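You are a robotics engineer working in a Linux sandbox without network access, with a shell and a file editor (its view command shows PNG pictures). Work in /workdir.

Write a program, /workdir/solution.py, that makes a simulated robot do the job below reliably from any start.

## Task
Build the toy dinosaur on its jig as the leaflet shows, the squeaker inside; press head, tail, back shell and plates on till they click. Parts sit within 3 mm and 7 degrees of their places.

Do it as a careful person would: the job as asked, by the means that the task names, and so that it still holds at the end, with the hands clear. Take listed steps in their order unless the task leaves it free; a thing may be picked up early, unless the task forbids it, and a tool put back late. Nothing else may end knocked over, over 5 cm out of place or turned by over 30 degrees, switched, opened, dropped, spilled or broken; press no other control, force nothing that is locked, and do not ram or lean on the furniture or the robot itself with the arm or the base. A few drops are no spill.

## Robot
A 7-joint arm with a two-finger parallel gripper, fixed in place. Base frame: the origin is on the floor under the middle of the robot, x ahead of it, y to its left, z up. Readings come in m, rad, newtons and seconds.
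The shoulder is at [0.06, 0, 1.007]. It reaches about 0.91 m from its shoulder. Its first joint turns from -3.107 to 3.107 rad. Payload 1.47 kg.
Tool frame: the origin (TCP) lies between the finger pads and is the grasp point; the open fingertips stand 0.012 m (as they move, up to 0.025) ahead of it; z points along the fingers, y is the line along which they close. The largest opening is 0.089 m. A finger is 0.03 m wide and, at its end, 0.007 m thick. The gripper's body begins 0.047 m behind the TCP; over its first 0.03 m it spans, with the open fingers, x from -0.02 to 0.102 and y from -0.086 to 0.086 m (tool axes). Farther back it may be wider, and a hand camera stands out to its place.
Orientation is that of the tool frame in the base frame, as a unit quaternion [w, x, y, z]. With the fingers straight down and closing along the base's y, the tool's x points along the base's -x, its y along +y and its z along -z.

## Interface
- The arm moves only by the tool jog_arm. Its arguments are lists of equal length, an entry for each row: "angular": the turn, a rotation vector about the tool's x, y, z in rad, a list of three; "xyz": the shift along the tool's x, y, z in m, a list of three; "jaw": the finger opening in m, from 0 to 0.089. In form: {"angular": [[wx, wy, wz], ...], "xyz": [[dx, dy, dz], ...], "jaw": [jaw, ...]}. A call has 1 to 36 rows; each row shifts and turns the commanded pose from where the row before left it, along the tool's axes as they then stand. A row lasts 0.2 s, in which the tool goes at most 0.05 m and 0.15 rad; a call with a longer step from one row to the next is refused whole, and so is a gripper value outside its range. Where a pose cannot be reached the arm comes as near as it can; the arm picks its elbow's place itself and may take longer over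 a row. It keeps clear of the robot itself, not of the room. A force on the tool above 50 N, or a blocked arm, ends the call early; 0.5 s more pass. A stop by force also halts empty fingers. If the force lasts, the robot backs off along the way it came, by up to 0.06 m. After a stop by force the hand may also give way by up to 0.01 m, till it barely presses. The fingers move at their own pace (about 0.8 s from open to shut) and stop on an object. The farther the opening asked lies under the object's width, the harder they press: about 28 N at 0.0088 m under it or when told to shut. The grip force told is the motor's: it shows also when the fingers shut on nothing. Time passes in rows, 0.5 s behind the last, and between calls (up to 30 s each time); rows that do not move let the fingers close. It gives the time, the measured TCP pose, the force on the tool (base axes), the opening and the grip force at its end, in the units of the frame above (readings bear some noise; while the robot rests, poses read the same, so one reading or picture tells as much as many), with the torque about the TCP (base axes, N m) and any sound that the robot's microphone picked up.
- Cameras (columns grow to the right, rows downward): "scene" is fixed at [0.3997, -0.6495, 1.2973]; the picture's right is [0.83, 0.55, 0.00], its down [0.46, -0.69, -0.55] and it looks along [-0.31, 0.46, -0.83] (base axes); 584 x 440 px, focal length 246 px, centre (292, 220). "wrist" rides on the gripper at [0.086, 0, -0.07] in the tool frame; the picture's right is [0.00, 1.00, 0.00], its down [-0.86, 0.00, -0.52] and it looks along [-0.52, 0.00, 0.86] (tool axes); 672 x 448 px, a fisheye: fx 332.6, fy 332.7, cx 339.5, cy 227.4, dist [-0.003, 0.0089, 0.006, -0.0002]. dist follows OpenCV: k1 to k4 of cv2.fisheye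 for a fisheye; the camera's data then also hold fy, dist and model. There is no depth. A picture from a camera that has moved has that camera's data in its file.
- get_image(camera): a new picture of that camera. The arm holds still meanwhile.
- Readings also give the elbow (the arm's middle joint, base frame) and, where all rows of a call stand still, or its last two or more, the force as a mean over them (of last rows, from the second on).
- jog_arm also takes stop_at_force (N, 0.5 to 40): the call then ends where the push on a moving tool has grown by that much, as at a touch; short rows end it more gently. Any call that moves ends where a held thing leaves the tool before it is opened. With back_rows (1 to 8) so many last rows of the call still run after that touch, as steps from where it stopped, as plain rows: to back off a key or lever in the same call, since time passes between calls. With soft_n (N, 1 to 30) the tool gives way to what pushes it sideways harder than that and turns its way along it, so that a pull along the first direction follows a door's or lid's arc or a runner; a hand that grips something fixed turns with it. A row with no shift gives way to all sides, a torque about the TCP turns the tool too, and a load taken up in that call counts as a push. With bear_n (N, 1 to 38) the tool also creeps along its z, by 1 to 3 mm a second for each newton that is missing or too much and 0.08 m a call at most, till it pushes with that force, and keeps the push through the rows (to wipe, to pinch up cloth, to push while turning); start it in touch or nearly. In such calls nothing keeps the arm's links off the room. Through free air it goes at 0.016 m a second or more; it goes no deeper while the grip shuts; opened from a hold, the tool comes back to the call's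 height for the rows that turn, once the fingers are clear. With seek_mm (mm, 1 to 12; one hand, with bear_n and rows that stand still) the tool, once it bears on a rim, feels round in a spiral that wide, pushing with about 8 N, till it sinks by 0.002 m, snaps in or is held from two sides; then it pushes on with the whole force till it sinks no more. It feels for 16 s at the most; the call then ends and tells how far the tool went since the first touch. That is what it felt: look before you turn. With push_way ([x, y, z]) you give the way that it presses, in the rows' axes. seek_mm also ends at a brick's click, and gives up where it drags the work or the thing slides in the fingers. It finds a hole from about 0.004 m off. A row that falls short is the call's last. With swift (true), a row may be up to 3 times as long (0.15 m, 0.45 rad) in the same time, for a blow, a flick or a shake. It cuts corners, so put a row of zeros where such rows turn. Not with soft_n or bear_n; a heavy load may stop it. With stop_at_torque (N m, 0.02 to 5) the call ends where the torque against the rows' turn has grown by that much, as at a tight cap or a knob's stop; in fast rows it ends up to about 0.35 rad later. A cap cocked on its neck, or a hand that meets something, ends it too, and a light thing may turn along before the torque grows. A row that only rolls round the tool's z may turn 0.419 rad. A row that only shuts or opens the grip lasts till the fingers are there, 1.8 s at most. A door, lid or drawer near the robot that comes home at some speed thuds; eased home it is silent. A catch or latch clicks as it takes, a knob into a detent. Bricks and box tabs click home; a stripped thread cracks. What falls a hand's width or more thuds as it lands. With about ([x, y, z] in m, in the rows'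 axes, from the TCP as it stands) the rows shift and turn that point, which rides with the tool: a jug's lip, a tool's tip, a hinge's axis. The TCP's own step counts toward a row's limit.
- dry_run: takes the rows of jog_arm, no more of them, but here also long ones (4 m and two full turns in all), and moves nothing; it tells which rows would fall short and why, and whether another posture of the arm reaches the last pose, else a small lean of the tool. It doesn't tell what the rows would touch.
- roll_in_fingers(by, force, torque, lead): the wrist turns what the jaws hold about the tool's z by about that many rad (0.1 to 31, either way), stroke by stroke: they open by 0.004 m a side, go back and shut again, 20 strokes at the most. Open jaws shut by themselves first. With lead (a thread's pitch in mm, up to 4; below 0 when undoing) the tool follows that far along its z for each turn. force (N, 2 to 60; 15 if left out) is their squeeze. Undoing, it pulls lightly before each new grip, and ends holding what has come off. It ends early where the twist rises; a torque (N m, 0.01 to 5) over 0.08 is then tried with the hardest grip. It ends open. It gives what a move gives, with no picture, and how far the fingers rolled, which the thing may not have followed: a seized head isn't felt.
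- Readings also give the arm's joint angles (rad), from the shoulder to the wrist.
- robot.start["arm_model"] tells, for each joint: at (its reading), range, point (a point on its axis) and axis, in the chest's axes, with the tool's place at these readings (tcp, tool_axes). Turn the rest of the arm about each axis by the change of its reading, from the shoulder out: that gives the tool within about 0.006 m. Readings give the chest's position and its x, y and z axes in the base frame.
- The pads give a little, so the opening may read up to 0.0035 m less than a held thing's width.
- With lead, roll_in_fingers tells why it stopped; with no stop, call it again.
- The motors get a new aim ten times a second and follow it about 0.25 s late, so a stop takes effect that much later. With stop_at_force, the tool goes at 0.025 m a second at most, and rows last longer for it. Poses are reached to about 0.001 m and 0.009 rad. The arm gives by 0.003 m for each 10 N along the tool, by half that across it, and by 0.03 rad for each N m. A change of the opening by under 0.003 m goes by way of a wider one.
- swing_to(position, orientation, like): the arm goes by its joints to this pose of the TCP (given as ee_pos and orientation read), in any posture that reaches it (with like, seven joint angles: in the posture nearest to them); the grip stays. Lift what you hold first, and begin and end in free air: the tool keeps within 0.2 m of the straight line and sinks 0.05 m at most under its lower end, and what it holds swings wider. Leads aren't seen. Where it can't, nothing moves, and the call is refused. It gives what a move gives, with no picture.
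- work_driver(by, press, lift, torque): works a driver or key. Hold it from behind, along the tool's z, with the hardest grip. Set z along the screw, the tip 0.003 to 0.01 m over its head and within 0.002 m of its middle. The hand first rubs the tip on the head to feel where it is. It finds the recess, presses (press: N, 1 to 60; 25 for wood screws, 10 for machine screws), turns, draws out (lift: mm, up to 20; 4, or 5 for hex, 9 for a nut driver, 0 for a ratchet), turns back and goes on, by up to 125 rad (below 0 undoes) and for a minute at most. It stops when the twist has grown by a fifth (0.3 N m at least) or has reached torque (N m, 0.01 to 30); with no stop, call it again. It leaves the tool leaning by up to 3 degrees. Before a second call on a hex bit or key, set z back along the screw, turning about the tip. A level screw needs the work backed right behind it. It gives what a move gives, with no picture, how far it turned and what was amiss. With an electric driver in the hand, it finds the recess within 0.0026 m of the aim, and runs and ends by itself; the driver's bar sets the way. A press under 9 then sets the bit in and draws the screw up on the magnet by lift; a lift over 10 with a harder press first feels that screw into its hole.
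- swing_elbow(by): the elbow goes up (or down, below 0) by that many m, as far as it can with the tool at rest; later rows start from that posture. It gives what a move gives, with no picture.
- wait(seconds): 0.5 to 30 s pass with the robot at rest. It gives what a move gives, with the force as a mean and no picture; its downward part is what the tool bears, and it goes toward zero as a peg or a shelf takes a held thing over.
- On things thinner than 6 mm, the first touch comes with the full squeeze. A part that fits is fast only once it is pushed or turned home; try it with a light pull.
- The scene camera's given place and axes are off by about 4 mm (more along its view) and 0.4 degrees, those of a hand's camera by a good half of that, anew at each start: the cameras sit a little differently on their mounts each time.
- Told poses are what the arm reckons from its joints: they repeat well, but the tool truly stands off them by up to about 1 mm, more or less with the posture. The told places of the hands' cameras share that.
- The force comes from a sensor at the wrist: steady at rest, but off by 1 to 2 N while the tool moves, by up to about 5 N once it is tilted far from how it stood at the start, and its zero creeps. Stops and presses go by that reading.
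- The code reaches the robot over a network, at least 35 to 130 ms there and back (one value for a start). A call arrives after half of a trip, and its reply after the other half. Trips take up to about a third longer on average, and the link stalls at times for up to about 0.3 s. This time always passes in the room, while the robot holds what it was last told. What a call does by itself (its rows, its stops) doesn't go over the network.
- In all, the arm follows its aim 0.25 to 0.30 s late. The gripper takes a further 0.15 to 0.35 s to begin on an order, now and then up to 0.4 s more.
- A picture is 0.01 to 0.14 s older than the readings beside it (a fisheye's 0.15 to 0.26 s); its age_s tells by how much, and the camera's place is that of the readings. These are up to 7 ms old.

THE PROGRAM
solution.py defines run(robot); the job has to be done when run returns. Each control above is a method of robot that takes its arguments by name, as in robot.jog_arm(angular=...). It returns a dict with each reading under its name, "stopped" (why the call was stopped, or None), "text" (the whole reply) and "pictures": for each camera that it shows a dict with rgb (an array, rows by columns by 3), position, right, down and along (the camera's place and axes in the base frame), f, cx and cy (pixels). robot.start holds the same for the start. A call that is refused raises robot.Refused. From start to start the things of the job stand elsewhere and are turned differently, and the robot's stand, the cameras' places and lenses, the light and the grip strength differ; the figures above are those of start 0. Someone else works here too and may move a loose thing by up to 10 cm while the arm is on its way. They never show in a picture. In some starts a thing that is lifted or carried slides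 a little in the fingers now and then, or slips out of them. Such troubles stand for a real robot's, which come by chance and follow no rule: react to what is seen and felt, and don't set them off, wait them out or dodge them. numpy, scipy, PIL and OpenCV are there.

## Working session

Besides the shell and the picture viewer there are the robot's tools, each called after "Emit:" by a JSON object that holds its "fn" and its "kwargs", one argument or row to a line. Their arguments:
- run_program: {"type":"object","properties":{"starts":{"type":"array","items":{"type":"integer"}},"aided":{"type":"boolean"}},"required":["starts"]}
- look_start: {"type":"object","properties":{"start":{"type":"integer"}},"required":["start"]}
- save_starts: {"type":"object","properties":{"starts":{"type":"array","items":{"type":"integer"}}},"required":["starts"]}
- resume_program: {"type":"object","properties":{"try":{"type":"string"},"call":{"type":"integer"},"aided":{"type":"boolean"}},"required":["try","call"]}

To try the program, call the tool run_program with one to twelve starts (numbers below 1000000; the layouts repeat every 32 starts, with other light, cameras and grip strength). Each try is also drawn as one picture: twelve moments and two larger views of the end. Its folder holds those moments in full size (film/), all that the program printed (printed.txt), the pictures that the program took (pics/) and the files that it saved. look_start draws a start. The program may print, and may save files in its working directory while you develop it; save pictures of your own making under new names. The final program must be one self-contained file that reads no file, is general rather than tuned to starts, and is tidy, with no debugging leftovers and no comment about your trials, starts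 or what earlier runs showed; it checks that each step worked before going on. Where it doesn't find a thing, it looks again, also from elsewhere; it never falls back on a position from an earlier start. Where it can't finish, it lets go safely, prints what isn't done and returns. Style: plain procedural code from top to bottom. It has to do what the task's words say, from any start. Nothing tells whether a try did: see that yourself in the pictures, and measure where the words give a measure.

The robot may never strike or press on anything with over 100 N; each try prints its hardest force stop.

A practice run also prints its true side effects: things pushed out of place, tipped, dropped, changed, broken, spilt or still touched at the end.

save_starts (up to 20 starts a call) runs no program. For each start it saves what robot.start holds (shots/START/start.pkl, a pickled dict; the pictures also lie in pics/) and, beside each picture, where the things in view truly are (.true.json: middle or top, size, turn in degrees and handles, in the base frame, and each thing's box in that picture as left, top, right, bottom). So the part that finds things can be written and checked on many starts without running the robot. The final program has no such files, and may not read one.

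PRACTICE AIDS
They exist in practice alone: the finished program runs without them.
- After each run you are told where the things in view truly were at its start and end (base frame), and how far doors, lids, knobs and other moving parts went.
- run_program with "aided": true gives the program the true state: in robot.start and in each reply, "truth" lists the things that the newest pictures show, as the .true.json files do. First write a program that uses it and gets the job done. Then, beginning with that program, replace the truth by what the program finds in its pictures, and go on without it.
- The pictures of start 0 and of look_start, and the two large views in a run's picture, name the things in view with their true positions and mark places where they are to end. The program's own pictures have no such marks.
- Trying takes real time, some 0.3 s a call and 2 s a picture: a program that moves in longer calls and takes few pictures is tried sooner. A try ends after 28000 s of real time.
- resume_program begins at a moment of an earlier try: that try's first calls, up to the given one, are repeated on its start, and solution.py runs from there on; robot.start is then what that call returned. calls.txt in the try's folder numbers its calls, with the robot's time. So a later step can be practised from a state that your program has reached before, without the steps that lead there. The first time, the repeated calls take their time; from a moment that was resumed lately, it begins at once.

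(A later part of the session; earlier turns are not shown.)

```bash
cd /workdir && cat src/i_plan.py src/j_handle.py
```

```text
# ---------------------------------------------------------------- choosing a grip that suits both ends of a move

def clears_own_part(shape, grip):
    """Whether a held part touches the hand with the pads alone."""
    distances = box_distances(carry(grip["in_hand"], shape["skin"][::2]), hand_boxes(grip["width"] + 3 * MM))
    return distances[0].min() > 0 and distances[1:].min() > 2 * MM


def grips_for(kind):
    """All ways to hold a part, the best first. Each gives the part's pose in the tool's frame."""
    found = []
    for cost, spin, roll, x, z, width, depths in GRIPS[kind]:
        for flip in (0,) if kind in ROUND + TWO_WAY and not roll else (0, 180):
            for tilt in range(-90, 91, 15):
                axes = Rotation.from_euler("XZY", [roll, spin + flip, tilt], degrees=True).as_matrix() @ downward(0)
                for rank, depth in enumerate(depths):
                    for side in (0, 3, -3, 5.5, -5.5, 8, -8, 10, -10, 12, -12):
                        pinch = np.array([side * MM, 0, tip_reach(width * MM) - depth * MM])
                        found.append({"in_hand": pose(pinch - axes.T @ [x * MM, 0, z * MM], axes.T), "width": width * MM, "pinch": pinch,
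                                      "style": cost, "cost": cost + 0.7 * (tilt / 45) ** 2 + 0.5 * rank + 1.5 * (side / 12) ** 2})
    return sorted(found, key=lambda grip: grip["cost"])


def alike_poses(kind, T):
    """The poses in which a part is the same as in this one."""
    if kind in ROUND and lean(T) > 0.05:
        T = pose(T[:3, 3], np.column_stack([np.cross(unit(np.cross(UP, T[:3, 2])), T[:3, 2]), unit(np.cross(UP, T[:3, 2])), T[:3, 2]]))
    count = 24 if kind in ROUND else 2 if kind in TWO_WAY else 1
    return [T @ flat_pose(0, 0, 0, 2 * np.pi * k / count) for k in range(count)]


def site(point, part, held):
    """What the hand and the arm have to keep clear of when they work on a part at a point."""
    return {"cloud": surroundings(point, [part]), "sky": skyline([part] * held), "low_sky": skyline([part], least=0.015)}


def stance(T, width, margins, least, where, load, dearest):
    """The best way for the arm to come straight down to a tool pose, with the widest opening that has room there."""
    slant = np.arccos(-T[2, 2].clip(-1, 1))
    options = sorted(postures(T), key=posture_cost) if slant < 1.6 and dearest > 0 and floor_room(T, width) > least else []
    if not options or 0.8 * slant ** 2 + posture_cost(options[0]) > dearest:
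        return None
    shut, rooms = clearance(T, width, where["cloud"]), []
    for margin, cost in margins if shut > least else ():
        room = min(clearance(shifted(T, lift * UP), width + 2 * margin, where["cloud"]) for lift in (0, 0.012, 0.035))
        if room > least:
            rooms.append((cost + 3 * ramp(-min(room, shut), -least - 0.004, -least) ** 2, margin))
        if room > least + 0.004:
            break
    for posture in options if rooms else ():
        cost, margin = min(rooms)
        arm = arm_cloud(T, posture["elbow"], posture["wrist"])
        lift = 0.003 - headroom(where["sky"], np.vstack([hand_cloud(width + 2 * margin), load]), T, posture["elbow"], posture["wrist"])
        if lift < 0.18 and np.all(arm[:, 2] > where["low_sky"][map_cells(arm)]):
            above = nearest_posture(shifted(T, lift * UP), posture["joints"])
            if above and np.abs(above["joints"] - posture["joints"]).max() < 0.5 + 3 * lift:
                cost += 0.8 * slant ** 2 + max(posture_cost(posture), posture_cost(above)) + 5 * max(0, lift - 0.08)
                return {"tool": T, "above": shifted(T, lift * UP), "joints": above["joints"], "opening": width + 2 * margin, "cost": cost}
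    return None


def best_stance(tools, joints, dearest, *details):
    best = None
    for T in sorted(tools, key=lambda T: abs(wrap(heading(T) - bearing(T[:3, 3])))):
        found = stance(T, *details, dearest)
        if found and found["cost"] + 0.05 * np.abs(found["joints"] - joints).max() < dearest:
            best = dict(found, cost=found["cost"] + 0.05 * np.abs(found["joints"] - joints).max())
            dearest = best["cost"] - 0.15
            if dearest < 0.05:
                break
    return best


def plan_pick(part, grip, where, dearest):
    """The best stance for picking a part up. A plate that is free to turn also comes into line between pads that are askew."""
    margins, best = ((7 * MM, 0), (4.5 * MM, 0.5), (3 * MM, 1.5)), None
    askew = [(0, [(0, 0, 0)])]
    if part["kind"] in PLATES and floor_under(part["T"][None, :3, 3])[0] < part["T"][2, 3] + 5 * MM:
        if lean(part["T"]) < 0.2 and grip["style"] == 0:
            askew += [(2.5, [(0, 0, 0.25), (0, 0, -0.25)]), (5, [(roll, 0, yaw) for roll in (0.2, -0.2) for yaw in (0.25, -0.25)])]
        elif lean(part["T"]) > 1:
            askew += [(cost, [part["T"][2, :3] * yaw * sign for sign in (1, -1)]) for cost, yaw in ((3, 0.2), (7, 0.4))]
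    pinch = pose(carry(inverse(grip["in_hand"]), grip["pinch"]))
    for cost, turns in askew:
        tools = [part["T"] @ pinch @ pose(R=turn(by)) @ inverse(part["T"] @ pinch) @ T @ inverse(grip["in_hand"])
                 for T in alike_poses(part["kind"], part["T"]) for by in turns]
        found = best_stance(tools, state["joints"], dearest - cost, grip["width"], margins[:1] if cost else margins, 0.8 * MM, where, np.zeros((0, 3)))
        if found:
            dearest = found["cost"] + cost
            best = dict(found, cost=dearest)
    return best


def plan_place(part, grip, goals, where, joints, dearest):
    """The best stance for setting a part that is held so at one of the goals."""
    load, best = carry(grip["in_hand"], part["shape"]["skin"][::4]), None
    in_socket = carry(goals[0], part["shape"]["skin"])[:, 2].min() > state["table_height"] + 5 * MM
    for high, cost in LET_GO.get(part["kind"], ((0, 0),)) if in_socket else LET_GO_ON_TABLE:
        tools = [shifted(T, UP * high * MM) @ inverse(grip["in_hand"]) for goal in goals for T in alike_poses(part["kind"], goal)]
        found = best_stance(tools, joints, dearest - cost, grip["width"], ((4 * MM, 0), (2 * MM, 0.3)), -0.3 * MM, where, load)
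        if found:
            dearest = found["cost"] + cost
            best = dict(found, cost=dearest, goal=shifted(found["tool"] @ grip["in_hand"], -UP * high * MM))
    return best


def plan_move(part, goals, dearest, picks, styles=np.inf):
    """The cheapest grip with which the part can be both picked up and set at one of the goals; None if there is none.

    picks keeps the stances for picking the part up from one call to the next.
    """
    source, target, best = site(middle_of(part), part, False), site(goals[0][:3, 3], part, True), None
    for number, grip in enumerate(grips_for(part["kind"])):
        left = dearest - grip["cost"]
        if left < 0.3:
            break
        if grip["style"] <= styles:
            if number not in picks:
                picks[number] = clears_own_part(part["shape"], grip) and plan_pick(part, grip, source, 14)
            pick = picks[number]
            place = pick and plan_place(part, grip, goals, target, pick["joints"], left - pick["cost"])
            if place:
                dearest = grip["cost"] + pick["cost"] + place["cost"]
                best = {"grip": grip, "pick": pick, "place": place, "cost": dearest}
    return best


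def free_spot(part):
    """A place on the table in easy reach, with room round it, to set a part down."""
    free = (skyline([part], least=0.015) < state["table_height"] + 0.016).astype(np.uint8)
    grid = map_points(z=state["table_height"])
    room = cv2.distanceTransform(free * on_table(grid).astype(np.uint8), cv2.DIST_L2, 5) * CELL - part["shape"]["radius"]
    out = np.linalg.norm((grid - state["shoulder"])[..., :2], axis=2)
    liking = np.minimum(room, 0.09) - 0.3 * np.abs(out - 0.45) - 0.03 * np.linalg.norm(grid - middle_of(part), axis=2)
    return grid.reshape(-1, 3)[liking.argmax()]


def set_down(part, R, spot):
    """The poses in which a part that is turned by R rests on a spot, facing all ways."""
    return [resting(part["shape"], turn(UP * yaw) @ R, spot, spot[2]) for yaw in np.radians(np.arange(0, 360, 30))]


def stopovers(part):
    """Ways to put a part down so as to grip it anew: a name, what is then left to pay, the poses, and what bears it."""
    kind, shape, spot = part["kind"], part["shape"], free_spot(part)
    found = []
    for board in things("board") if kind in PLATES else ():
        for slot in (board["T"] @ pose(np.array([x, RAIL_Y, 8]) * MM) for fits, x, _ in RAIL_SLOTS if fits == kind):
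            if not any(np.linalg.norm((middle_of(other) - slot[:3, 3])[:2]) < 0.015 for other in things(*PLATES)):
                found.append(("slot", 4 + 100 * max(0, np.linalg.norm((slot[:3, 3] - state["shoulder"])[:2]) - 0.69), [slot], [board]))
    found.append(("upright", 14 if kind in PLATES else 3.5, set_down(part, np.eye(3), spot)[:1 if kind in ROUND else 12], []))
    lying = [("lying", 7 if kind in ROUND else 12, turn([0, -np.pi / 2, 0]) @ turn(UP * np.pi / 2))] if kind in ROUND + PLATES else []
    for name, left, R in lying + ([("edge", 6, turn([0, np.radians(-76.5), 0]))] if kind in PLATES else []):
        found.append((name, left, [resting(shape, turn(UP * (bearing(spot) + aside)) @ R, spot, spot[2]) for aside in (0, -0.6, 0.6)], []))
    return found + [("as it is", 16, set_down(part, part["T"][:3, :3], spot), [])]


def plan_step(part, goals):
    """The next move for a part: straight to a goal or to a stopover, where that is too hard or the part lies on the toy."""
    picks = {}
    best = None if on_toy(part) else plan_move(part, goals, 16, picks, styles=3)
    for name, left, poses, bearers in stopovers(part) if not best or best["cost"] > 4.5 else ():
        left += 8 * part["stops"].count(name)
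        move = plan_move(part, poses, (best["cost"] if best else 45) - left, picks)
        if move:
            best = dict(move, cost=move["cost"] + left, bearers=bearers, stop=name)
    return best


def plan_press(part):
    """A stance for pressing on a part's top with the shut fingertips."""
    top, where = part["T"] @ pose(UP * SOCKETS[part["kind"]][2] * MM), site(middle_of(part), part, False)
    for tilt in (0, 0.3):
        for side in (0, 5, -5, 9, -9):
            tip = np.array([side * MM, 3 * MM * (part["kind"] in PLATES), tip_reach(0) - abs(tilt) * (15 - side) * MM])
            turns = [turn(UP * (heading(top) + yaw)) @ turn([0, -tilt, 0]) @ downward(0) for yaw in np.radians(np.arange(0, 360, 30))]
            found = best_stance([pose(top[:3, 3] - R @ tip, R) for R in turns], state["joints"], 2.5, 0, ((0, 0),), 0, where, np.zeros((0, 3)))
            if found:
                return found
    return None


# ---------------------------------------------------------------- handling a part

def holding():
    return state["gap"] > 3 * MM


def has_stayed(part):
    """Whether a last picture from above still shows the part where it was seen; its pose is refined by that."""
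    view, screens, doubt = take_view(), members(things("board", "tray") + toy()), [0.001] * 3 + [0.02] * 3
    shown = contour(part["shape"], part["T"], view, screens)["length"] > 40
    if shown and part["failures"] < 2 and fit(members([part]), [view], doubt, screens=screens)[1] < 0.4:
        return False
    part["T"] = fit(members([part]), part["views"] + [view], doubt, widths=(2, 1.5, 1, 1), screens=screens)[0] @ part["T"]
    return True


def come_down(tool, opening):
    """Lowers the open fingers round a part; for a grip near the floor they feel for that. Returns the pose reached."""
    slide(shifted(tool, UP * (state["tool"][2, 3] - tool[2, 3])))
    room = floor_room(tool, opening)
    if slide(shifted(tool, UP * 4 * MM), stride=0.005, stop_at_force=5)["stopped"]:
        return None
    if room < 2.5 * MM and push_down(6 * MM + room, 3):
        error = floor_room(state["tool"], opening)
        if error > 3 * MM:
            return None
        tool = shifted(tool, UP * error)
        slide(tool, rest=1)
    elif slide(tool, stride=0.002, rest=1, stop_at_force=4)["stopped"] and state["tool"][2, 3] > tool[2, 3] + 2.5 * MM:
        return None
    return tool


def pick_up(part, grip, pick):
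    """Grips a part and lifts it. Tells whether the hand holds it."""
    set_jaw(pick["opening"])
    before = middle_of(part)
    if not travel(pick["above"], pick["joints"]) or not has_stayed(part):
        return False
    tool = come_down(shifted(pick["tool"], middle_of(part) - before), pick["opening"])
    if tool is not None:
        set_jaw(0)
        if abs(state["gap"] - grip["width"]) < 2.5 * MM:
            aside = (carry(inverse(state["tool"]) @ tool, grip["pinch"]) - grip["pinch"]) * [1, 0, 1]
            state["held"], part["in_hand"], part["pinch"] = part, shifted(grip["in_hand"], aside), grip["pinch"]
        else:
            set_jaw(max(pick["opening"], state["gap"] + 6 * MM))
    slide(shifted(state["tool"], UP * 0.02), stride=0.008)
    slide(shifted(state["tool"], UP * (pick["above"][2, 3] - state["tool"][2, 3])))
    return state["held"] is not None and holding()


def measure_in_hand(part, view, screens):
    """Finds the held part between the fingers, also where it has slid or swung."""
    T, across, pinch = state["tool"] @ part["in_hand"], state["tool"][:3, 1], carry(state["tool"], part["pinch"])
    level = unit(np.cross(UP, across))
    axes = np.column_stack([level, across, np.cross(level, across)])
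    down, best = axes[:, 2] * -np.sign(axes[2, 2]), (0.3, T)
    twist = T[:3, 1] if part["kind"] in PLATES and abs(T[:3, 1] @ across) < 0.5 else None
    rounds = ([(0, slid, 0 * across) for slid in (0, 3, 6, 9, 12)],
              [(0, slid, 0 * across) for slid in (-4, -8)] + [(aside, slid, 0 * across) for aside in (-8, -4, 4, 8) for slid in (0, 4, 8)]
              + [(0, slid, angle * twist) for slid in (0, 4) for angle in (-0.24, -0.12, 0.12, 0.24) if twist is not None],
              [(0, slid, angle * across) for slid in (0, 5, 10) for angle in (-0.6, -0.45, -0.3, -0.15, 0.15, 0.3, 0.45, 0.6)])
    for guessed in rounds:
        for aside, slid, swung in guessed:
            start = pose(pinch + (aside * level + slid * down) * MM, turn(swung)) @ pose(-pinch) @ T
            odd = bool(aside or swung.any())
            moved = odd or slid != 0
            doubt = np.array([0.0008 + 0.001 * odd, 0.0004, 0.001 + 0.001 * moved, 0.008, 0.015 + 0.04 * moved, 0.015])
            if twist is not None:
                doubt[[1, 3, 5]] += 0.0005, 0.04, 0.04
            motion, quality = fit([(part["shape"], start)], [view], doubt, axes, (5, 3, 2, 1.5, 1, 1), screens)
            placed = carry(start @ inverse(T), pinch)
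            strain = max(0, np.linalg.norm(carry(motion, placed) - placed) / MM - 1.5)
            best = max(best, (quality - 0.05 * moved - 0.05 * odd - 0.08 * strain, motion @ start), key=lambda found: found[0])
        if best[0] > 0.48:
            break
    part["in_hand"] = inverse(state["tool"]) @ best[1]
    return best[0]


def locate(group, views, screens):
    """How far things that are joined stand off from where they were taken to be; None if the views don't show them."""
    others = members(thing for thing in toy() if not any(thing is other for other in group))
    for widths, doubt in (((5, 3, 2, 1.5, 1, 1), 0.001), ((16, 11, 7, 5, 3, 2, 1.5, 1, 1), 0.008)):
        motion, quality = fit(members(group), views, [doubt, doubt, 0.0006, 0.001, 0.001, 10 * doubt], widths=widths, screens=others + screens)
        if quality > 0.5:
            return motion
    return None


def aim(part, goal, bearers):
    """Measures the held part and its goal in one picture. Returns the goal as seen; None if it isn't there."""
    view = take_view()
    if not holding():
        return None
    measure_in_hand(part, view, members(bearers))
    motion = locate(bearers, [view], [(part["shape"], state["tool"] @ part["in_hand"])]) if bearers else np.eye(4)
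    return None if motion is None else motion @ goal


def short_of(part, goal):
    """How far the held part is above its goal."""
    return (state["tool"] @ part["in_hand"])[2, 3] - goal[2, 3]


def hover(part, goal, height, aside=(0, 0)):
    """Brings the part over its goal, or a little aside (mm along and across the camera's line). Tells whether it was free to go."""
    across = unit(state["tool"][:3, 1] * [1, 1, 0])
    T = shifted(goal, UP * height + (aside[0] * np.cross(across, UP) + aside[1] * across) * MM) @ inverse(part["in_hand"])
    if slide(T, stride=0.005, rest=1, stop_at_force=5)["stopped"]:
        slide(shifted(state["tool"], UP * 8 * MM), stride=0.004)
        return False
    return True


def push_in(part, goal, clicks):
    """Lowers the held part from just over its socket. Tells whether it went in. A head or tail is only started on its post."""
    inside, before = SOCKETS[part["kind"]][1] * MM, state["clicks"]
    if part["kind"] in ON_POSTS:
        push_down(short_of(part, goal) - LET_GO[part["kind"]][0][0] * MM, 4)
        return short_of(part, goal) < inside
    for force in (3, 5, 8):
        if not push_down(short_of(part, goal) + 9 * MM, force) or not holding():
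            return False
        short = short_of(part, goal)
        if state["clicks"] > before:
            return True
        if short < 1.2 * MM and not clicks or force > 3 and short > inside:
            break
    return short < inside


def set_in(part, goal, seen, bearers):
    """Sets the held part into its socket, feeling round where it meets the rim. Returns its pose there, or None."""
    entry, clicks = SOCKETS[part["kind"]][0] * MM, part["kind"] in CLICKING and bearers[0]["kind"] != "board"
    blocked = 0
    for aside in FEELERS:
        blocked += not hover(part, seen, entry + 6 * MM)
        seen = aim(part, goal, bearers)
        if seen is None or blocked > 2:
            break
        if hover(part, seen, entry + 4 * MM, aside) and push_in(part, seen, clicks):
            return seen
        slide(shifted(state["tool"], UP * max(0, entry + 6 * MM - short_of(part, seen))), stride=0.004)
    return None


def let_go(part, T, opening):
    """Opens the fingers and draws the hand up, out of reach of the part."""
    set_jaw(max(opening, state["gap"] + 4.5 * MM))
    state["held"], part["T"], part["sure"], part["views"] = None, T, False, []
    slide(shifted(state["tool"], UP * 0.02), stride=0.008)
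    rise()


def deliver(part, place, bearers):
    """Carries the held part to where it goes, sets it there and lets go. Tells whether all that went well."""
    seen = aim(part, place["goal"], bearers) if travel(place["above"], place["joints"]) and holding() else None
    if seen is None:
        return False
    hover(part, seen, short_of(part, seen))
    if bearers:
        seen = set_in(part, place["goal"], seen, bearers)
    elif hover(part, seen, 16 * MM):
        push_down(short_of(part, seen) + 12 * MM, 2.5)
    if seen is None or not holding():
        return False
    let_go(part, seen, place["opening"])
    return True


def give_up(part):
    """Frees the hand after a move that went wrong: it sets the part down (and returns True), or notes where it fell."""
    if holding():
        rise()
        measure_in_hand(part, take_view(), [])
        spot, grip = free_spot(part), {"in_hand": part["in_hand"], "width": state["gap"]}
        for R in (np.eye(3), part["T"][:3, :3], (state["tool"] @ part["in_hand"])[:3, :3]):
            place = holding() and plan_place(part, grip, set_down(part, R, spot), site(spot, part, True), state["joints"], 20)
            if place and deliver(part, place, []):
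                return True
    part["T"] = state["tool"] @ part["in_hand"]
    state.update(held=None, things=things(but=[part]), lost_at=np.append(middle_of(part)[:2], state["table_height"] + 0.015))
    slide(shifted(state["tool"], UP * 0.02))
    rise()
    return False


def press(part):
    """Presses a part home with the shut fingertips, harder each time, till it clicks."""
    stance, before = plan_press(part), state["clicks"]
    set_jaw(0)
    if stance and travel(stance["above"], stance["joints"]):
        slide(shifted(stance["tool"], UP * 12 * MM), stride=0.005, stop_at_force=4)
        for force in (3, 6, 9, 12, 16)[:5 if part["kind"] in ON_POSTS + ("back",) else 2]:
            if not push_down(state["tool"][2, 3] - stance["tool"][2, 3] + 9 * MM, force) or state["clicks"] != before:
                break
        rise()
```

```bash
cd /workdir && cat src/z_run.py dev/trace.py dev/drop.py dev/cfg.py
```

```text
# ---------------------------------------------------------------- the job

def set_up(robot):
    note(robot.start)
    picture = robot.start["pictures"]["wrist"]
    state.update(robot=robot, jaw=WIDE_OPEN, mount_fix=np.eye(4), mat=mat_colour(picture["rgb"]), calibrated=False,
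                 shapes=build_shapes(), things=[], held=None, last_seen=None, lost_at=None, upset=False,
                 arm={name: np.array(value) for name, value in robot.start["arm_model"].items()},
                 chest=np.array(robot.start["chest position"]), mount=inverse(state["tool"]) @ told_camera(picture))
    state["shoulder"] = state["chest"] + state["arm"]["point"][0]
    state["table_height"] = state["shoulder"][2] - SHOULDER_HEIGHT
    state["places"] = [{"step": step, "kind": kind, "on": bearer, "offset": flat_pose(x * MM, y * MM, z * MM, np.radians(yaw)),
                        "part": None, "failures": 0} for step, kind, bearer, x, y, z, yaw in PLACES]


def survey():
    """Finds the table, what stands on it and which way the jig points, and corrects the camera on the jig."""
    for _ in range(3):
        views = first_look()
        if not views:
            break
        find_big_things(views)
        near = []
        for tilts in ((0,), (0,), (0,), (0.6, -0.4, 0.35)) if things("jig") else ():
            near += filter(None, [look_at(things("jig")[0]["T"][:3, 3], near, 0.22, tilts)])
        if len(near) > 1 and calibrate(near):
            for view in views + near:
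                view["open"] = open_pixels(view)
            jig = things("jig")[0]
            jig["T"] = right_way_round("jig", jig["T"], near)[0]
            for thing in things("tray", "board", "leaflet"):
                thing["T"] = fit_flat(thing["kind"], thing["T"], views)[0]
            find_parts(views, state["table"][:3, 3], 0.72, False)
            return True
        state["mount_fix"] = np.eye(4)
    return False


def searches(kind):
    """Ever wider ways to look for a part that isn't where it was; each turn of the loop does one."""
    set_jaw(WIDE_OPEN)
    yield find_parts(overview(travel), state["table"][:3, 3], 0.72, False)
    for x, y in ((0, 0.07), (0.09, 0.03), (0, -0.07), (-0.09, -0.03)):
        yield inspect(carry(things("jig")[0]["T"], [x, y, 0.025]), kind, 0.1)
    depth, width = state["table_size"] - 0.13
    for x in np.linspace(-depth, depth, 3):
        for y in np.linspace(-width, width, 5):
            yield inspect(carry(state["table"], [x, y, 0.015]), kind, 0.17)


def promise(thing, kind):
    """How much a loose thing is worth going to for a part of this kind; one that lies on the jig comes first."""
    near_jig = thing["quality"] > 0.6 and over_jig(middle_of(thing))
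    return (thing["likeness"].get(kind, 0) + (thing["kind"] == kind) * (0.3 + 0.8 * near_jig) + 0.1 * (thing is state["last_seen"])
            + (0.2 if thing["sure"] else -0.1 * thing["looks"]) - 0.25 * thing["failures"])


def find(kind):
    """A loose part of this kind, just seen from close by; None if there is none to be found."""
    wider, least, colour = searches(kind), 0.55, state["shapes"][kind]["colour"]
    for _ in range(70):
        if state["lost_at"] is not None:
            point, state["lost_at"] = state["lost_at"], None
            inspect(point, kind, 0.16)
            state["last_seen"] = None
        likely = [thing for thing in loose(*PARTS_BY_COLOUR[colour]) if not thing["sure"] and thing["looks"] == 0
                  or thing["kind"] == kind and (thing["looks"] < 2 or thing["views"] and thing["quality"] > least)]
        if not likely:
            if next(wider, False) is False:
                if least == 0:
                    break
                least = 0
            continue
        part = max(likely, key=lambda thing: promise(thing, kind))
        if part is state["last_seen"] and part["kind"] == kind and (part["sure"] or part["looks"] > 1):
            return part
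        point, known = middle_of(part), part["sure"] or not part["views"] and part["quality"] > 0.55
        part["views"] = []
        seen = inspect(point, kind)
        if seen is None or np.linalg.norm(middle_of(seen) - point) > 0.03:
            part["looks"] += 1
            state["lost_at"] = point if known else None
    return None


def bearers_of(place):
    """What a place is on, with the parts already built beside it."""
    beside = [other["part"] for other in state["places"] if other["on"] == place["on"] and other["part"] and other is not place]
    return [thing for thing in toy() if thing["kind"] == place["on"]] + beside


def goal_of(place):
    return bearers_of(place)[0]["T"] @ place["offset"]


def filled(*kinds):
    return [place for place in state["places"] if place["part"] and (not kinds or place["kind"] in kinds)]


def all_clicked():
    return state["clicks"] >= len(filled(*CLICKING))


def look_over(point, bearers, screens):
    """Two pictures of a point on the toy. The toy's pose is corrected by what they show of the bearers."""
    set_jaw(WIDE_OPEN)
    views = []
    for _ in range(2):
        views += filter(None, [look_at(point, views, 0.18)])
    motion = locate(bearers, views, screens)
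    for thing in toy() if motion is not None else ():
        thing["T"] = motion @ thing["T"]
    return views


def colour_shown(shape, T, views, screens):
    """The share of a part's outline that has the part's colour just inside it."""
    inside = [np.zeros(1)]
    for view in views:
        line = contour(shape, T, view, screens)
        inside.append(sample(view["maps"][shape["colour"]], line["uv"] - 3 * line["normal"])[line["outline"]])
    return np.concatenate(inside).mean()


def sits(part, place, views):
    """How a part sits: "home", "near" enough to be pressed home, or "away". Its pose is brought up to date."""
    kind, shape, goal = part["kind"], part["shape"], goal_of(place)
    screens, swing, found = members(thing for thing in toy() if thing is not part), 0.002 / shape["radius"], []
    for high in (0, 3, 7):
        start = shifted(goal, UP * high * MM)
        motion, quality = fit([(shape, start)], views, [0.002] * 3 + [swing] * 3, widths=(5, 3, 2, 1.5, 1, 1), screens=screens)
        found.append((quality - 0.01 * high, motion @ start))
    quality, T = max(found, key=lambda match: match[0])
    off = (carry(T, shape["middle"]) - carry(goal, shape["middle"])) / MM
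    askew = lean(inverse(goal) @ T) if kind in ROUND else np.linalg.norm(turn_vector(inverse(goal) @ T))
    slack = 2 if kind in CLICKING else 1
    if (quality < 0.45 or np.linalg.norm(off[:2]) > 2.5 * slack or abs(off[2]) > 9 or askew > 0.2 * slack
            or colour_shown(shape, T, views, screens) < 0.3 or kind in MARKS and mark_seen(kind, T, views) < -0.5 and not part["built"]):
        return "away"
    part["T"] = flat_pose(*T[:3, 3], heading(T))
    return "home" if np.linalg.norm(off) < 2.3 and askew < 0.09 else "near"


def check(place):
    """Looks at a part in its place and presses it where it isn't home. One that is elsewhere counts as loose again."""
    part = place["part"]
    for presses in range(3):
        verdict = sits(part, place, look_over(middle_of(part), bearers_of(place), members([part])))
        if verdict == "home" or verdict == "near" and part["kind"] in CLICKING and all_clicked():
            return
        if verdict == "away" and presses:
            break
        if verdict == "near" and presses < 2:
            press(part)
    place.update(part=None, failures=place["failures"] + 1)
    part.update(built=False, sure=False, views=[], looks=0)
    state["lost_at"] = middle_of(part)


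def occupy(place, part):
    """Counts a part as built in, presses it till it clicks and checks it. Parts that rode along on it keep their places."""
    place["part"], part["built"] = part, True
    for rider in filled():
        if rider["step"] > place["step"] and things(rider["on"]):
            rider["part"]["T"] = goal_of(rider)
    if part["kind"] in CLICKING and not all_clicked():
        press(part)
    check(place)


def look_over_toy():
    jig, top = things("jig")[0], max(thing["T"][2, 3] for thing in toy())
    return look_over(np.append(jig["T"][:2, 3], top + 0.015), [jig], [])


def after_fall(kind):
    """Looks whether a part has fallen onto the toy, or even into its place."""
    views = look_over_toy()
    for place in [place for place in state["places"] if place["kind"] == kind and place["part"] is None]:
        part = new_thing(kind, goal_of(place))
        if sits(part, place, views) != "away":
            state["things"].append(part)
            state["lost_at"] = None
            return occupy(place, part)
    if any(part["kind"] == kind and part["sure"] and over_jig(middle_of(part))
           for part in find_parts(views, middle_of(things("jig")[0]), 0.13, True, kind)):
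        state["lost_at"] = None


def review(step):
    """Checks all that can be seen of the toy as far as it is built, since one part may have disturbed another."""
    views, state["upset"] = look_over_toy(), False
    for place in filled():
        if place["step"] <= step and not filled(COVERED_BY.get(place["kind"])) and sits(place["part"], place, views) != "home":
            check(place)
    for place in filled(*CLICKING)[::-1]:
        if place["step"] == step and not all_clicked():
            press(place["part"])


def fill(places):
    """Makes one move toward filling one of these places, which all take the same kind of part."""
    part = find(places[0]["kind"])
    if part and state["upset"] and not on_toy(part):
        return review(places[0]["step"])
    plan = part and plan_step(part, [goal_of(place) for place in places])
    state.update(last_seen=None, clicks=min(state["clicks"], len(filled(*CLICKING))))
    if not plan:
        places[0]["failures"] += 1 if part else MOST_FAILURES
        if part:
            part["failures"] += 1
            state["things"] = things(but=[thing for thing in loose() if over_jig(middle_of(thing)) and thing is not part])
        return
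    place = min(places, key=lambda place: np.linalg.norm(goal_of(place)[:3, 3] - plan["place"]["goal"][:3, 3]))
    state["upset"] = on_toy(part)
    if not (pick_up(part, plan["grip"], plan["pick"]) and deliver(part, plan["place"], plan.get("bearers", bearers_of(place)))):
        place["failures"] += 1
        part["failures"] += 1
        if state["held"]:
            state["upset"] = True
            if not give_up(part):
                after_fall(part["kind"])
    elif "stop" in plan:
        place["failures"] += 0.25
        part.update(stops=part["stops"] + (plan["stop"],), failures=-1, looks=0)
    else:
        occupy(place, part)


def build():
    """Fills the places in the leaflet's order. The toy is reviewed after each step of several parts."""
    for _ in range(MOST_MOVES):
        empty = [place for place in state["places"] if place["part"] is None]
        if not empty or empty[0]["failures"] >= MOST_FAILURES:
            return
        fill([place for place in empty if place is empty[0] or place["kind"] == empty[0]["kind"] == "leg"])
        places = [place for place in state["places"] if place["step"] == empty[0]["step"]]
        if (len(places) > 1 or state["upset"]) and all(place["part"] for place in places):
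            review(empty[0]["step"])


def run(robot):
    set_up(robot)
    if not survey():
        print("Not done: the jig was not found.")
        return
    build()
    set_jaw(WIDE_OPEN)
    travel(*overlook(bearing(state["tool"][:3, 3]), 0.5))
    missing = [place["kind"] for place in state["places"] if place["part"] is None]
    if missing:
        print("Not done, not in place:", ", ".join(missing))
    elif not all_clicked():
        print("All parts are in place, but not every click was heard.")
    else:
        print("The dinosaur is built.")


# dev tracing
import pickle, time
np.set_printoptions(precision=1,suppress=True,linewidth=220)
KIND={'figure jig':'jig','cream belly shell':'belly','dinosaur leg':'leg','black squeaker':'squeaker','dinosaur head':'head','dinosaur tail':'tail','teal back shell':'back','small red back plate':'small plate','medium red back plate':'medium plate','large red back plate':'large plate','white parts board':'board','tray of dinosaur shells':'tray','dinosaur leaflet':'leaflet'}
LOG={'views':[],'n':0,'t':0,'calls':-1}; TF=open('trace.txt','w')
def say(*a): print(f"{LOG['t']:.0f}s c{LOG['calls']} v{len(LOG['views'])}",*a,file=TF,flush=True)
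def brief(t): return None if not t else f"{t['kind']} {middle_of(t)*1000} q{t['quality']:.2f} L{np.degrees(lean(t['T'])):.0f} h{np.degrees(heading(t['T'])):.0f}{'' if t['sure'] else ' UNSURE'}"
def slim(): return [{k:v for k,v in t.items() if k not in('shape','views')} for t in state['things']]
def wrapf(name,after=None,before=None):
    f=globals()[name]
    def g(*a,**k):
        pre=before(*a,**k) if before else None
        r=f(*a,**k)
        if after:
            m=after(r,pre,*a,**k)
            if m is not None: say(name,m)
        return r
    globals()[name]=g
def _n(r,pre,reply):
    LOG['t']=reply.get('time_s',LOG['t']); LOG['calls']+=1; LOG['last']=dict(LOG.get('last',{}),**{k:v for k,v in reply.items() if k!='pictures'})
    if reply.get('heard'): say('HEARD',reply['heard'])
    if reply.get('stopped') and 'changed by as much' not in reply['stopped']: say('STOPPED',reply['stopped'][:150])
wrapf('note',_n)
def _v(r,pre,picture,tool,gap):
    r['n']=len(LOG['views'])
    LOG['views'].append({'picture':dict(picture,rgb=cv2.imencode('.png',picture['rgb'])[1]),'tool':tool,'gap':gap,'joints':state['joints'],'things':slim(),'mount_fix':state['mount_fix'],'truth':LOG['last'].get('truth')})
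wrapf('make_view',_v)
def tdiff(t):
    tr=[x for x in (LOG['last'].get('truth') or []) if t and np.linalg.norm(middle_of(t)-x['centre'])<0.02 and KIND[x['name']] not in FOOTPRINTS]
    x=min(tr,key=lambda x:np.linalg.norm(middle_of(t)-x['centre']),default=None)
    return '' if x is None else f" truth {KIND[x['name']] if KIND[x['name']]!=t['kind'] else ''}{(middle_of(t)-x['centre'])*1000} L{x['tilt']}"
wrapf('calibrate',lambda r,p,v:f"{r} {brief(things('jig')[0])} mount {state['mount_fix'][:3,3]*1000}")
wrapf('inspect',lambda r,p,point,colour,reach=0.07:f"{colour.split()[0]} {point*1000} r{reach} -> {brief(r)} views {len(r['views']) if r else ''}{tdiff(r)}")
def desc(p):
    if not p: return 'NONE'
    g=p['grip']; tl=lambda T:np.degrees(np.arccos(-T[2,2].clip(-1,1)))
    return f"{'STAGE-'+p['stop'].replace(' ','')+' ' if 'stop' in p else ''}c{p['cost']:.1f}(p{p['pick']['cost']:.1f} q{p['place']['cost']:.1f}) y{g['style']} s{g['pinch'][0]*1000:.0f} d{(tip_reach(g['width'])-g['pinch'][2])*1000:.0f} t{tl(p['pick']['tool']):.0f}/{tl(p['place']['tool']):.0f} m{(p['pick']['opening']-g['width'])*500:.0f}"
wrapf('plan_step',lambda r,p,part,goals:part['kind']+' '+desc(r))
wrapf('travel',lambda r,p,T,j:None if r else 'NOROUTE' if LOG['calls']==p else f"FAILED miss {miss(T)*1000:.1f} goal {T[:3,3]*1000} j {j} at {state['joints']}",lambda *a:LOG['calls'])
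wrapf('look_at',lambda r,p,point,*a,**k:None if r else f"NO VIEW {point*1000}")
wrapf('has_stayed',lambda r,p,part:None if r and np.linalg.norm(middle_of(part)-p)<0.001 else f"{r} {(middle_of(part)-p)*1000}",lambda part:middle_of(part))
wrapf('come_down',lambda r,p,tool,o:'FAILED at %.1f'%((state['tool'][2,3]-tool[2,3])*1000) if r is None else None if r is tool and miss(tool)<0.001 else f"floor {(r[2,3]-tool[2,3])*1000:.1f} miss {(state['tool'][:3,3]-r[:3,3])*1000}")
wrapf('pick_up',lambda r,p,part,g,pick:f"{r} gap {state['gap']*1000:.1f}/{g['width']*1000:.1f}")
def _m(r,pre,part,view,s):
    d=part['in_hand']@inverse(pre); m=carry(pre,part['shape']['middle'])
    LOG['m']=f"hand q{r:.2f} {(carry(d,m)-m)*1000} {np.degrees(turn_vector(d))}"
    T=state['tool']@part['in_hand']; LOG['m']+=tdiff(dict(part,T=T))
wrapf('measure_in_hand',_m,lambda part,v,s:part['in_hand'])
wrapf('aim',lambda r,p,part,goal,b:f"{LOG.get('m')} goal {None if r is None else (r[:3,3]-goal[:3,3])*1000}")
def _p(r,pre,d,f):
    h=state['held']; LOG['push']=LOG.get('push','')+f" {f}N:{(pre-state['tool'][2,3])*1000:.1f}{'' if r else '!'}"
wrapf('push_down',_p,lambda d,f:state['tool'][2,3])
def _s(r,pre,part,goal,seen,b): return f"{'FAILED' if r is None else 'ok'} short {short_of(part,goal if r is None else r)*1000:.1f} F{LOG['last']['force']}{LOG.pop('push','')}"
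wrapf('set_in',_s,lambda *a:LOG.pop('push',''))
wrapf('hover',lambda r,p,part,g,h,a=(0,0):None if r else f"BLOCKED h{h*1000:.0f} short {short_of(part,g)*1000-8:.1f} F{LOG['last']['force']}")
wrapf('deliver',lambda r,p,*a:None if r or state['gap']<0.003 else f"FAILED gap {state['gap']*1000:.1f}")
wrapf('give_up',lambda r,p,*a:'set down' if r else f"LOST {p['kind']}",lambda part:part)
wrapf('press',lambda r,p,part:f"{part['kind']} {state['clicks']>p}{LOG.pop('push','')}",lambda *a:(LOG.pop('push',''),state['clicks'])[1])
wrapf('colour_shown',lambda r,p,*a:LOG.update(cs=r))
wrapf('sits',lambda r,p,part,place,v:None if r=='away' and not part['built'] else f"{place['kind']} {r}{'' if part['built'] else ' ADOPT'} {(inverse(goal_of(place))@part['T'])[:3,3]*1000} {np.degrees(wrap(heading(part['T'])-heading(goal_of(place)))) if place['kind'] not in ROUND else 0:.1f} cs{LOG.pop('cs',-1):.2f}")
wrapf('locate',lambda r,p,b,v,s:'FAILED '+b[0]['kind'] if r is None else None)
wrapf('overview',lambda r,p,m:'')
wrapf('after_fall',lambda r,p,k:' | '.join(brief(t)+tdiff(t) for t in loose() if over_jig(middle_of(t))) or None)
class TimeUp(Exception): pass
def _limit(*a):
    if LOG['t']>globals().get('LIMIT',1700): raise TimeUp
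wrapf('look_at',None,lambda *a,**k:_limit())
_run=run
def run(robot):
    LOG['start']={k:v for k,v in robot.start.items()}
    try: _run(robot)
    except TimeUp: print('TIME LIMIT')
    finally:
        say('END cpu',time.process_time(),[(p['kind'],p['failures']) for p in state['places'] if p['failures']])
        LOG.update(table={k:state.get(k) for k in('table','table_size','walls')}); LOG.pop('last'); pickle.dump(LOG,open('log.pkl','wb'))


# dev: forced drops
JIGS={0: [0.413, -0.193], 1: [0.538, 0.188], 2: [0.463, -0.046], 3: [0.364, 0.293], 4: [0.393, -0.254], 5: [0.432, 0.293], 6: [0.503, -0.046], 7: [0.46, -0.195], 8: [0.529, 0.308], 9: [0.48, 0.312], 10: [0.388, 0.246], 11: [0.407, 0.228], 12: [0.461, -0.143], 13: [0.482, 0.18], 14: [0.461, -0.092], 15: [0.414, 0.232], 16: [0.454, -0.077], 17: [0.492, -0.148], 18: [0.447, 0.077], 19: [0.461, -0.093], 20: [0.524, -0.097], 21: [0.464, 0.178], 22: [0.374, -0.007], 23: [0.422, -0.076], 24: [0.448, 0.276], 25: [0.501, 0.295], 26: [0.431, -0.043], 27: [0.421, -0.055], 28: [0.424, 0.162], 29: [0.53, -0.267], 30: [0.375, -0.073], 31: [0.475, 0.299]}
def layout(): return min(JIGS,key=lambda n:np.linalg.norm(things('jig')[0]['T'][:2,3]-JIGS[n]))
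_deliver=deliver; RNG=[]; DROPPED=[]
def deliver(part,place,bearers):
    if not RNG: RNG.append(np.random.default_rng(SEED+layout())); say('LAYOUT',layout())
    rng=RNG[0]; kind=part['kind'].split()[-1]
    if layout() in DROP_LAYOUTS and DROPPED.count(kind)<DROP_MOST and rng.random()<DROP_P.get(kind,0):
        DROPPED.append(kind); rise()
        stops=route(skyline(but=[part]),carried_cloud(),state['joints'],place['joints'])
        if stops:
            way=np.vstack([np.linspace(a,b,int(np.linalg.norm(arm_at(a)[0][:3,3]-arm_at(b)[0][:3,3])/0.02+np.abs(a-b).sum()/0.1)+2) for a,b in zip([state['joints']]+stops,stops)])
            k=int(np.clip(rng.uniform(0,1.15)*len(way),1,len(way)-1))
            for i in range(0,max(k-3,0),30): jog([arm_at(j)[0] for j in way[i:min(i+30,k-3)]])
            state['jaw']=state['gap']+0.004
            jog([arm_at(j)[0] for j in way[max(k-3,0):k+4]]); jog([state['tool']]*3); set_jaw(0)
            say('FORCED DROP',part['kind'],state['tool'][:3,3]*1000,f'{k}/{len(way)} gap {state["gap"]*1000:.1f}')
    return _deliver(part,place,bearers)

SEED=0; DROP_LAYOUTS=(12,14,19,22,30); DROP_MOST=1; LIMIT=1900
DROP_P={'leg':0.4,'belly':0.7,'squeaker':0.7,'head':0.8,'tail':0.8,'back':0.7,'plate':0.4}
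```

```bash
cd /workdir && free -m; nproc; df -h . | tail -1; ls runs | tail -30; du -sh runs
```

```text
               total        used        free      shared  buff/cache   available
Mem:            3984         358        3277          13         578        3626
Swap:              0           0           0
2
/dev/vda        252G  5.2G   76G   7% /
019_start81
019_start82
019_start87
019_start89
020_start12
021_start12
022_start0
022_start1
022_start13
022_start18
022_start24
022_start25
022_start28
022_start29
022_start3
022_start4
022_start5
022_start8
023_start1
023_start12
023_start13
023_start14
023_start19
023_start22
023_start28
023_start29
023_start3
023_start30
023_start5
023_start8
3.7G	runs
```

```bash
cd /workdir && for s in 1 28 8 14 19 22 30 3 5 12 13 29; do d=runs/023_start$s; echo "== $s: $(ls $d | tr '\n' ' ') pics $(ls $d/pics 2>/dev/null | wc -l)"; tail -2 $d/trace.txt | cut -c1-200; tail -2 $d/printed.txt 2>/dev/null | cut -c1-300; done
```

```text
== 1: calls.txt film film.png log.pkl pics printed.txt solution.py trace.txt  pics 324
1557s c764 v160 sits small plate home [ 0.1 -1.1  0.5] -0.3 cs0.96
1565s c765 v160 END cpu 501.644099692 [('leg', 0.25), ('medium plate', 0.5)]
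The dinosaur is built.
== 28: calls.txt film film.png log.pkl pics printed.txt solution.py trace.txt  pics 308
1370s c793 v152 sits small plate home [ 0.  -0.5  0.7] 1.4 cs0.95
1376s c794 v152 END cpu 344.145034762 [('medium plate', 0.75)]
The dinosaur is built.
== 8: calls.txt film film.png log.pkl pics printed.txt solution.py trace.txt  pics 230
1210s c496 v113 pick_up False gap 31.9/18.3
1214s c498 v113 END cpu 610.329003265 [('head', 8)]
Not done, not in place: head, tail, back, small plate, medium plate, large plate, medium plate, small plate
== 14: calls.txt film film.png log.pkl pics printed.txt solution.py trace.txt  pics 316
1676s c702 v156 pick_up False gap 32.8/18.3
1682s c705 v156 END cpu 628.064044118 [('leg', 1), ('belly', 1.25), ('head', 8)]
Not done, not in place: head, tail, back, small plate, medium plate, large plate, medium plate, small plate
== 19: calls.txt film film.png log.pkl pics printed.txt solution.py trace.txt  pics 252
1250s c484 v124 inspect teal [952.5 362.5 754.9] r0.17 -> None views 
1255s c486 v124 END cpu 564.278073574 [('leg', 1), ('leg', 9), ('belly', 1)]
Not done, not in place: leg, belly, squeaker, head, tail, back, small plate, medium plate, large plate, medium plate, small plate
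== 22: calls.txt film film.png log.pkl pics printed.txt solution.py trace.txt  pics 304
1903s c596 v150 aim hand q0.88 [ 0.1 -0.9 -1.5] [ 0.2 -1.3  0.2] truth [ 0.1 -1.6 -0.5] L91 goal [0. 0. 0.]
1916s c603 v150 END cpu 1101.592928196 [('leg', 1), ('belly', 1), ('squeaker', 1.25)]
TIME LIMIT
== 30: calls.txt film film.png log.pkl pics printed.txt solution.py trace.txt  pics 202
1451s c596 v99 plan_step leg NONE
1483s c597 v99 END cpu 1273.304778023 [('leg', 8.75)]
Not done, not in place: leg, leg, belly, squeaker, head, tail, back, small plate, medium plate, large plate, medium plate, small plate
== 3: pics printed.txt solution.py trace.txt  pics 150
583s c278 v67 inspect black [335.1 324.4 791.6] r0.07 -> squeaker [352.9 331.3 747. ] q0.49 L69 h-116 UNSURE views 4
638s c290 v71 inspect black [375.1 253.9 752.8] r0.07 -> squeaker [383.  245.4 775. ] q0.51 L29 h6 UNSURE views 4 truth leg[ 8.  -9.6  7. ] L0
== 5: pics printed.txt solution.py trace.txt  pics 200
792s c442 v96 sits back home [0.1 0.5 0.4] -0.1 cs0.84
799s c448 v98 inspect red [524.5 213.9 754.5] r0.07 -> small plate [523.4 213.6 754.2] q0.78 L1 h61 views 2 truth [-0.6  0.6  0.2] L0
== 12: pics printed.txt solution.py trace.txt  pics 168
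635s c358 v74 inspect black [ 440.2 -181.   751.8] r0.07 -> None views 
709s c370 v78 inspect black [ 442.4 -184.5  763.6] r0.07 -> squeaker [ 453.5 -195.4  759.6] q0.46 L19 h-2 UNSURE views 4
== 13: pics printed.txt solution.py trace.txt  pics 128
463s c240 v54 inspect black [472.5 168.  774.3] r0.07 -> squeaker [460.4 145.  790.6] q0.58 L108 h75 UNSURE views 4
544s c252 v58 inspect black [472.5 168.  774.3] r0.07 -> squeaker [473.4 134.  771.7] q0.48 L150 h84 UNSURE views 4 truth leg[  3.4 -14.    3.7] L0
== 29: pics printed.txt solution.py trace.txt  pics 150
559s c283 v66 inspect black [ 490.9 -251.1  771.3] r0.07 -> None views 
612s c295 v70 inspect black [ 501.1 -265.7  759.1] r0.07 -> squeaker [ 480.8 -268.9  793.8] q0.49 L108 h16 UNSURE views 4
```

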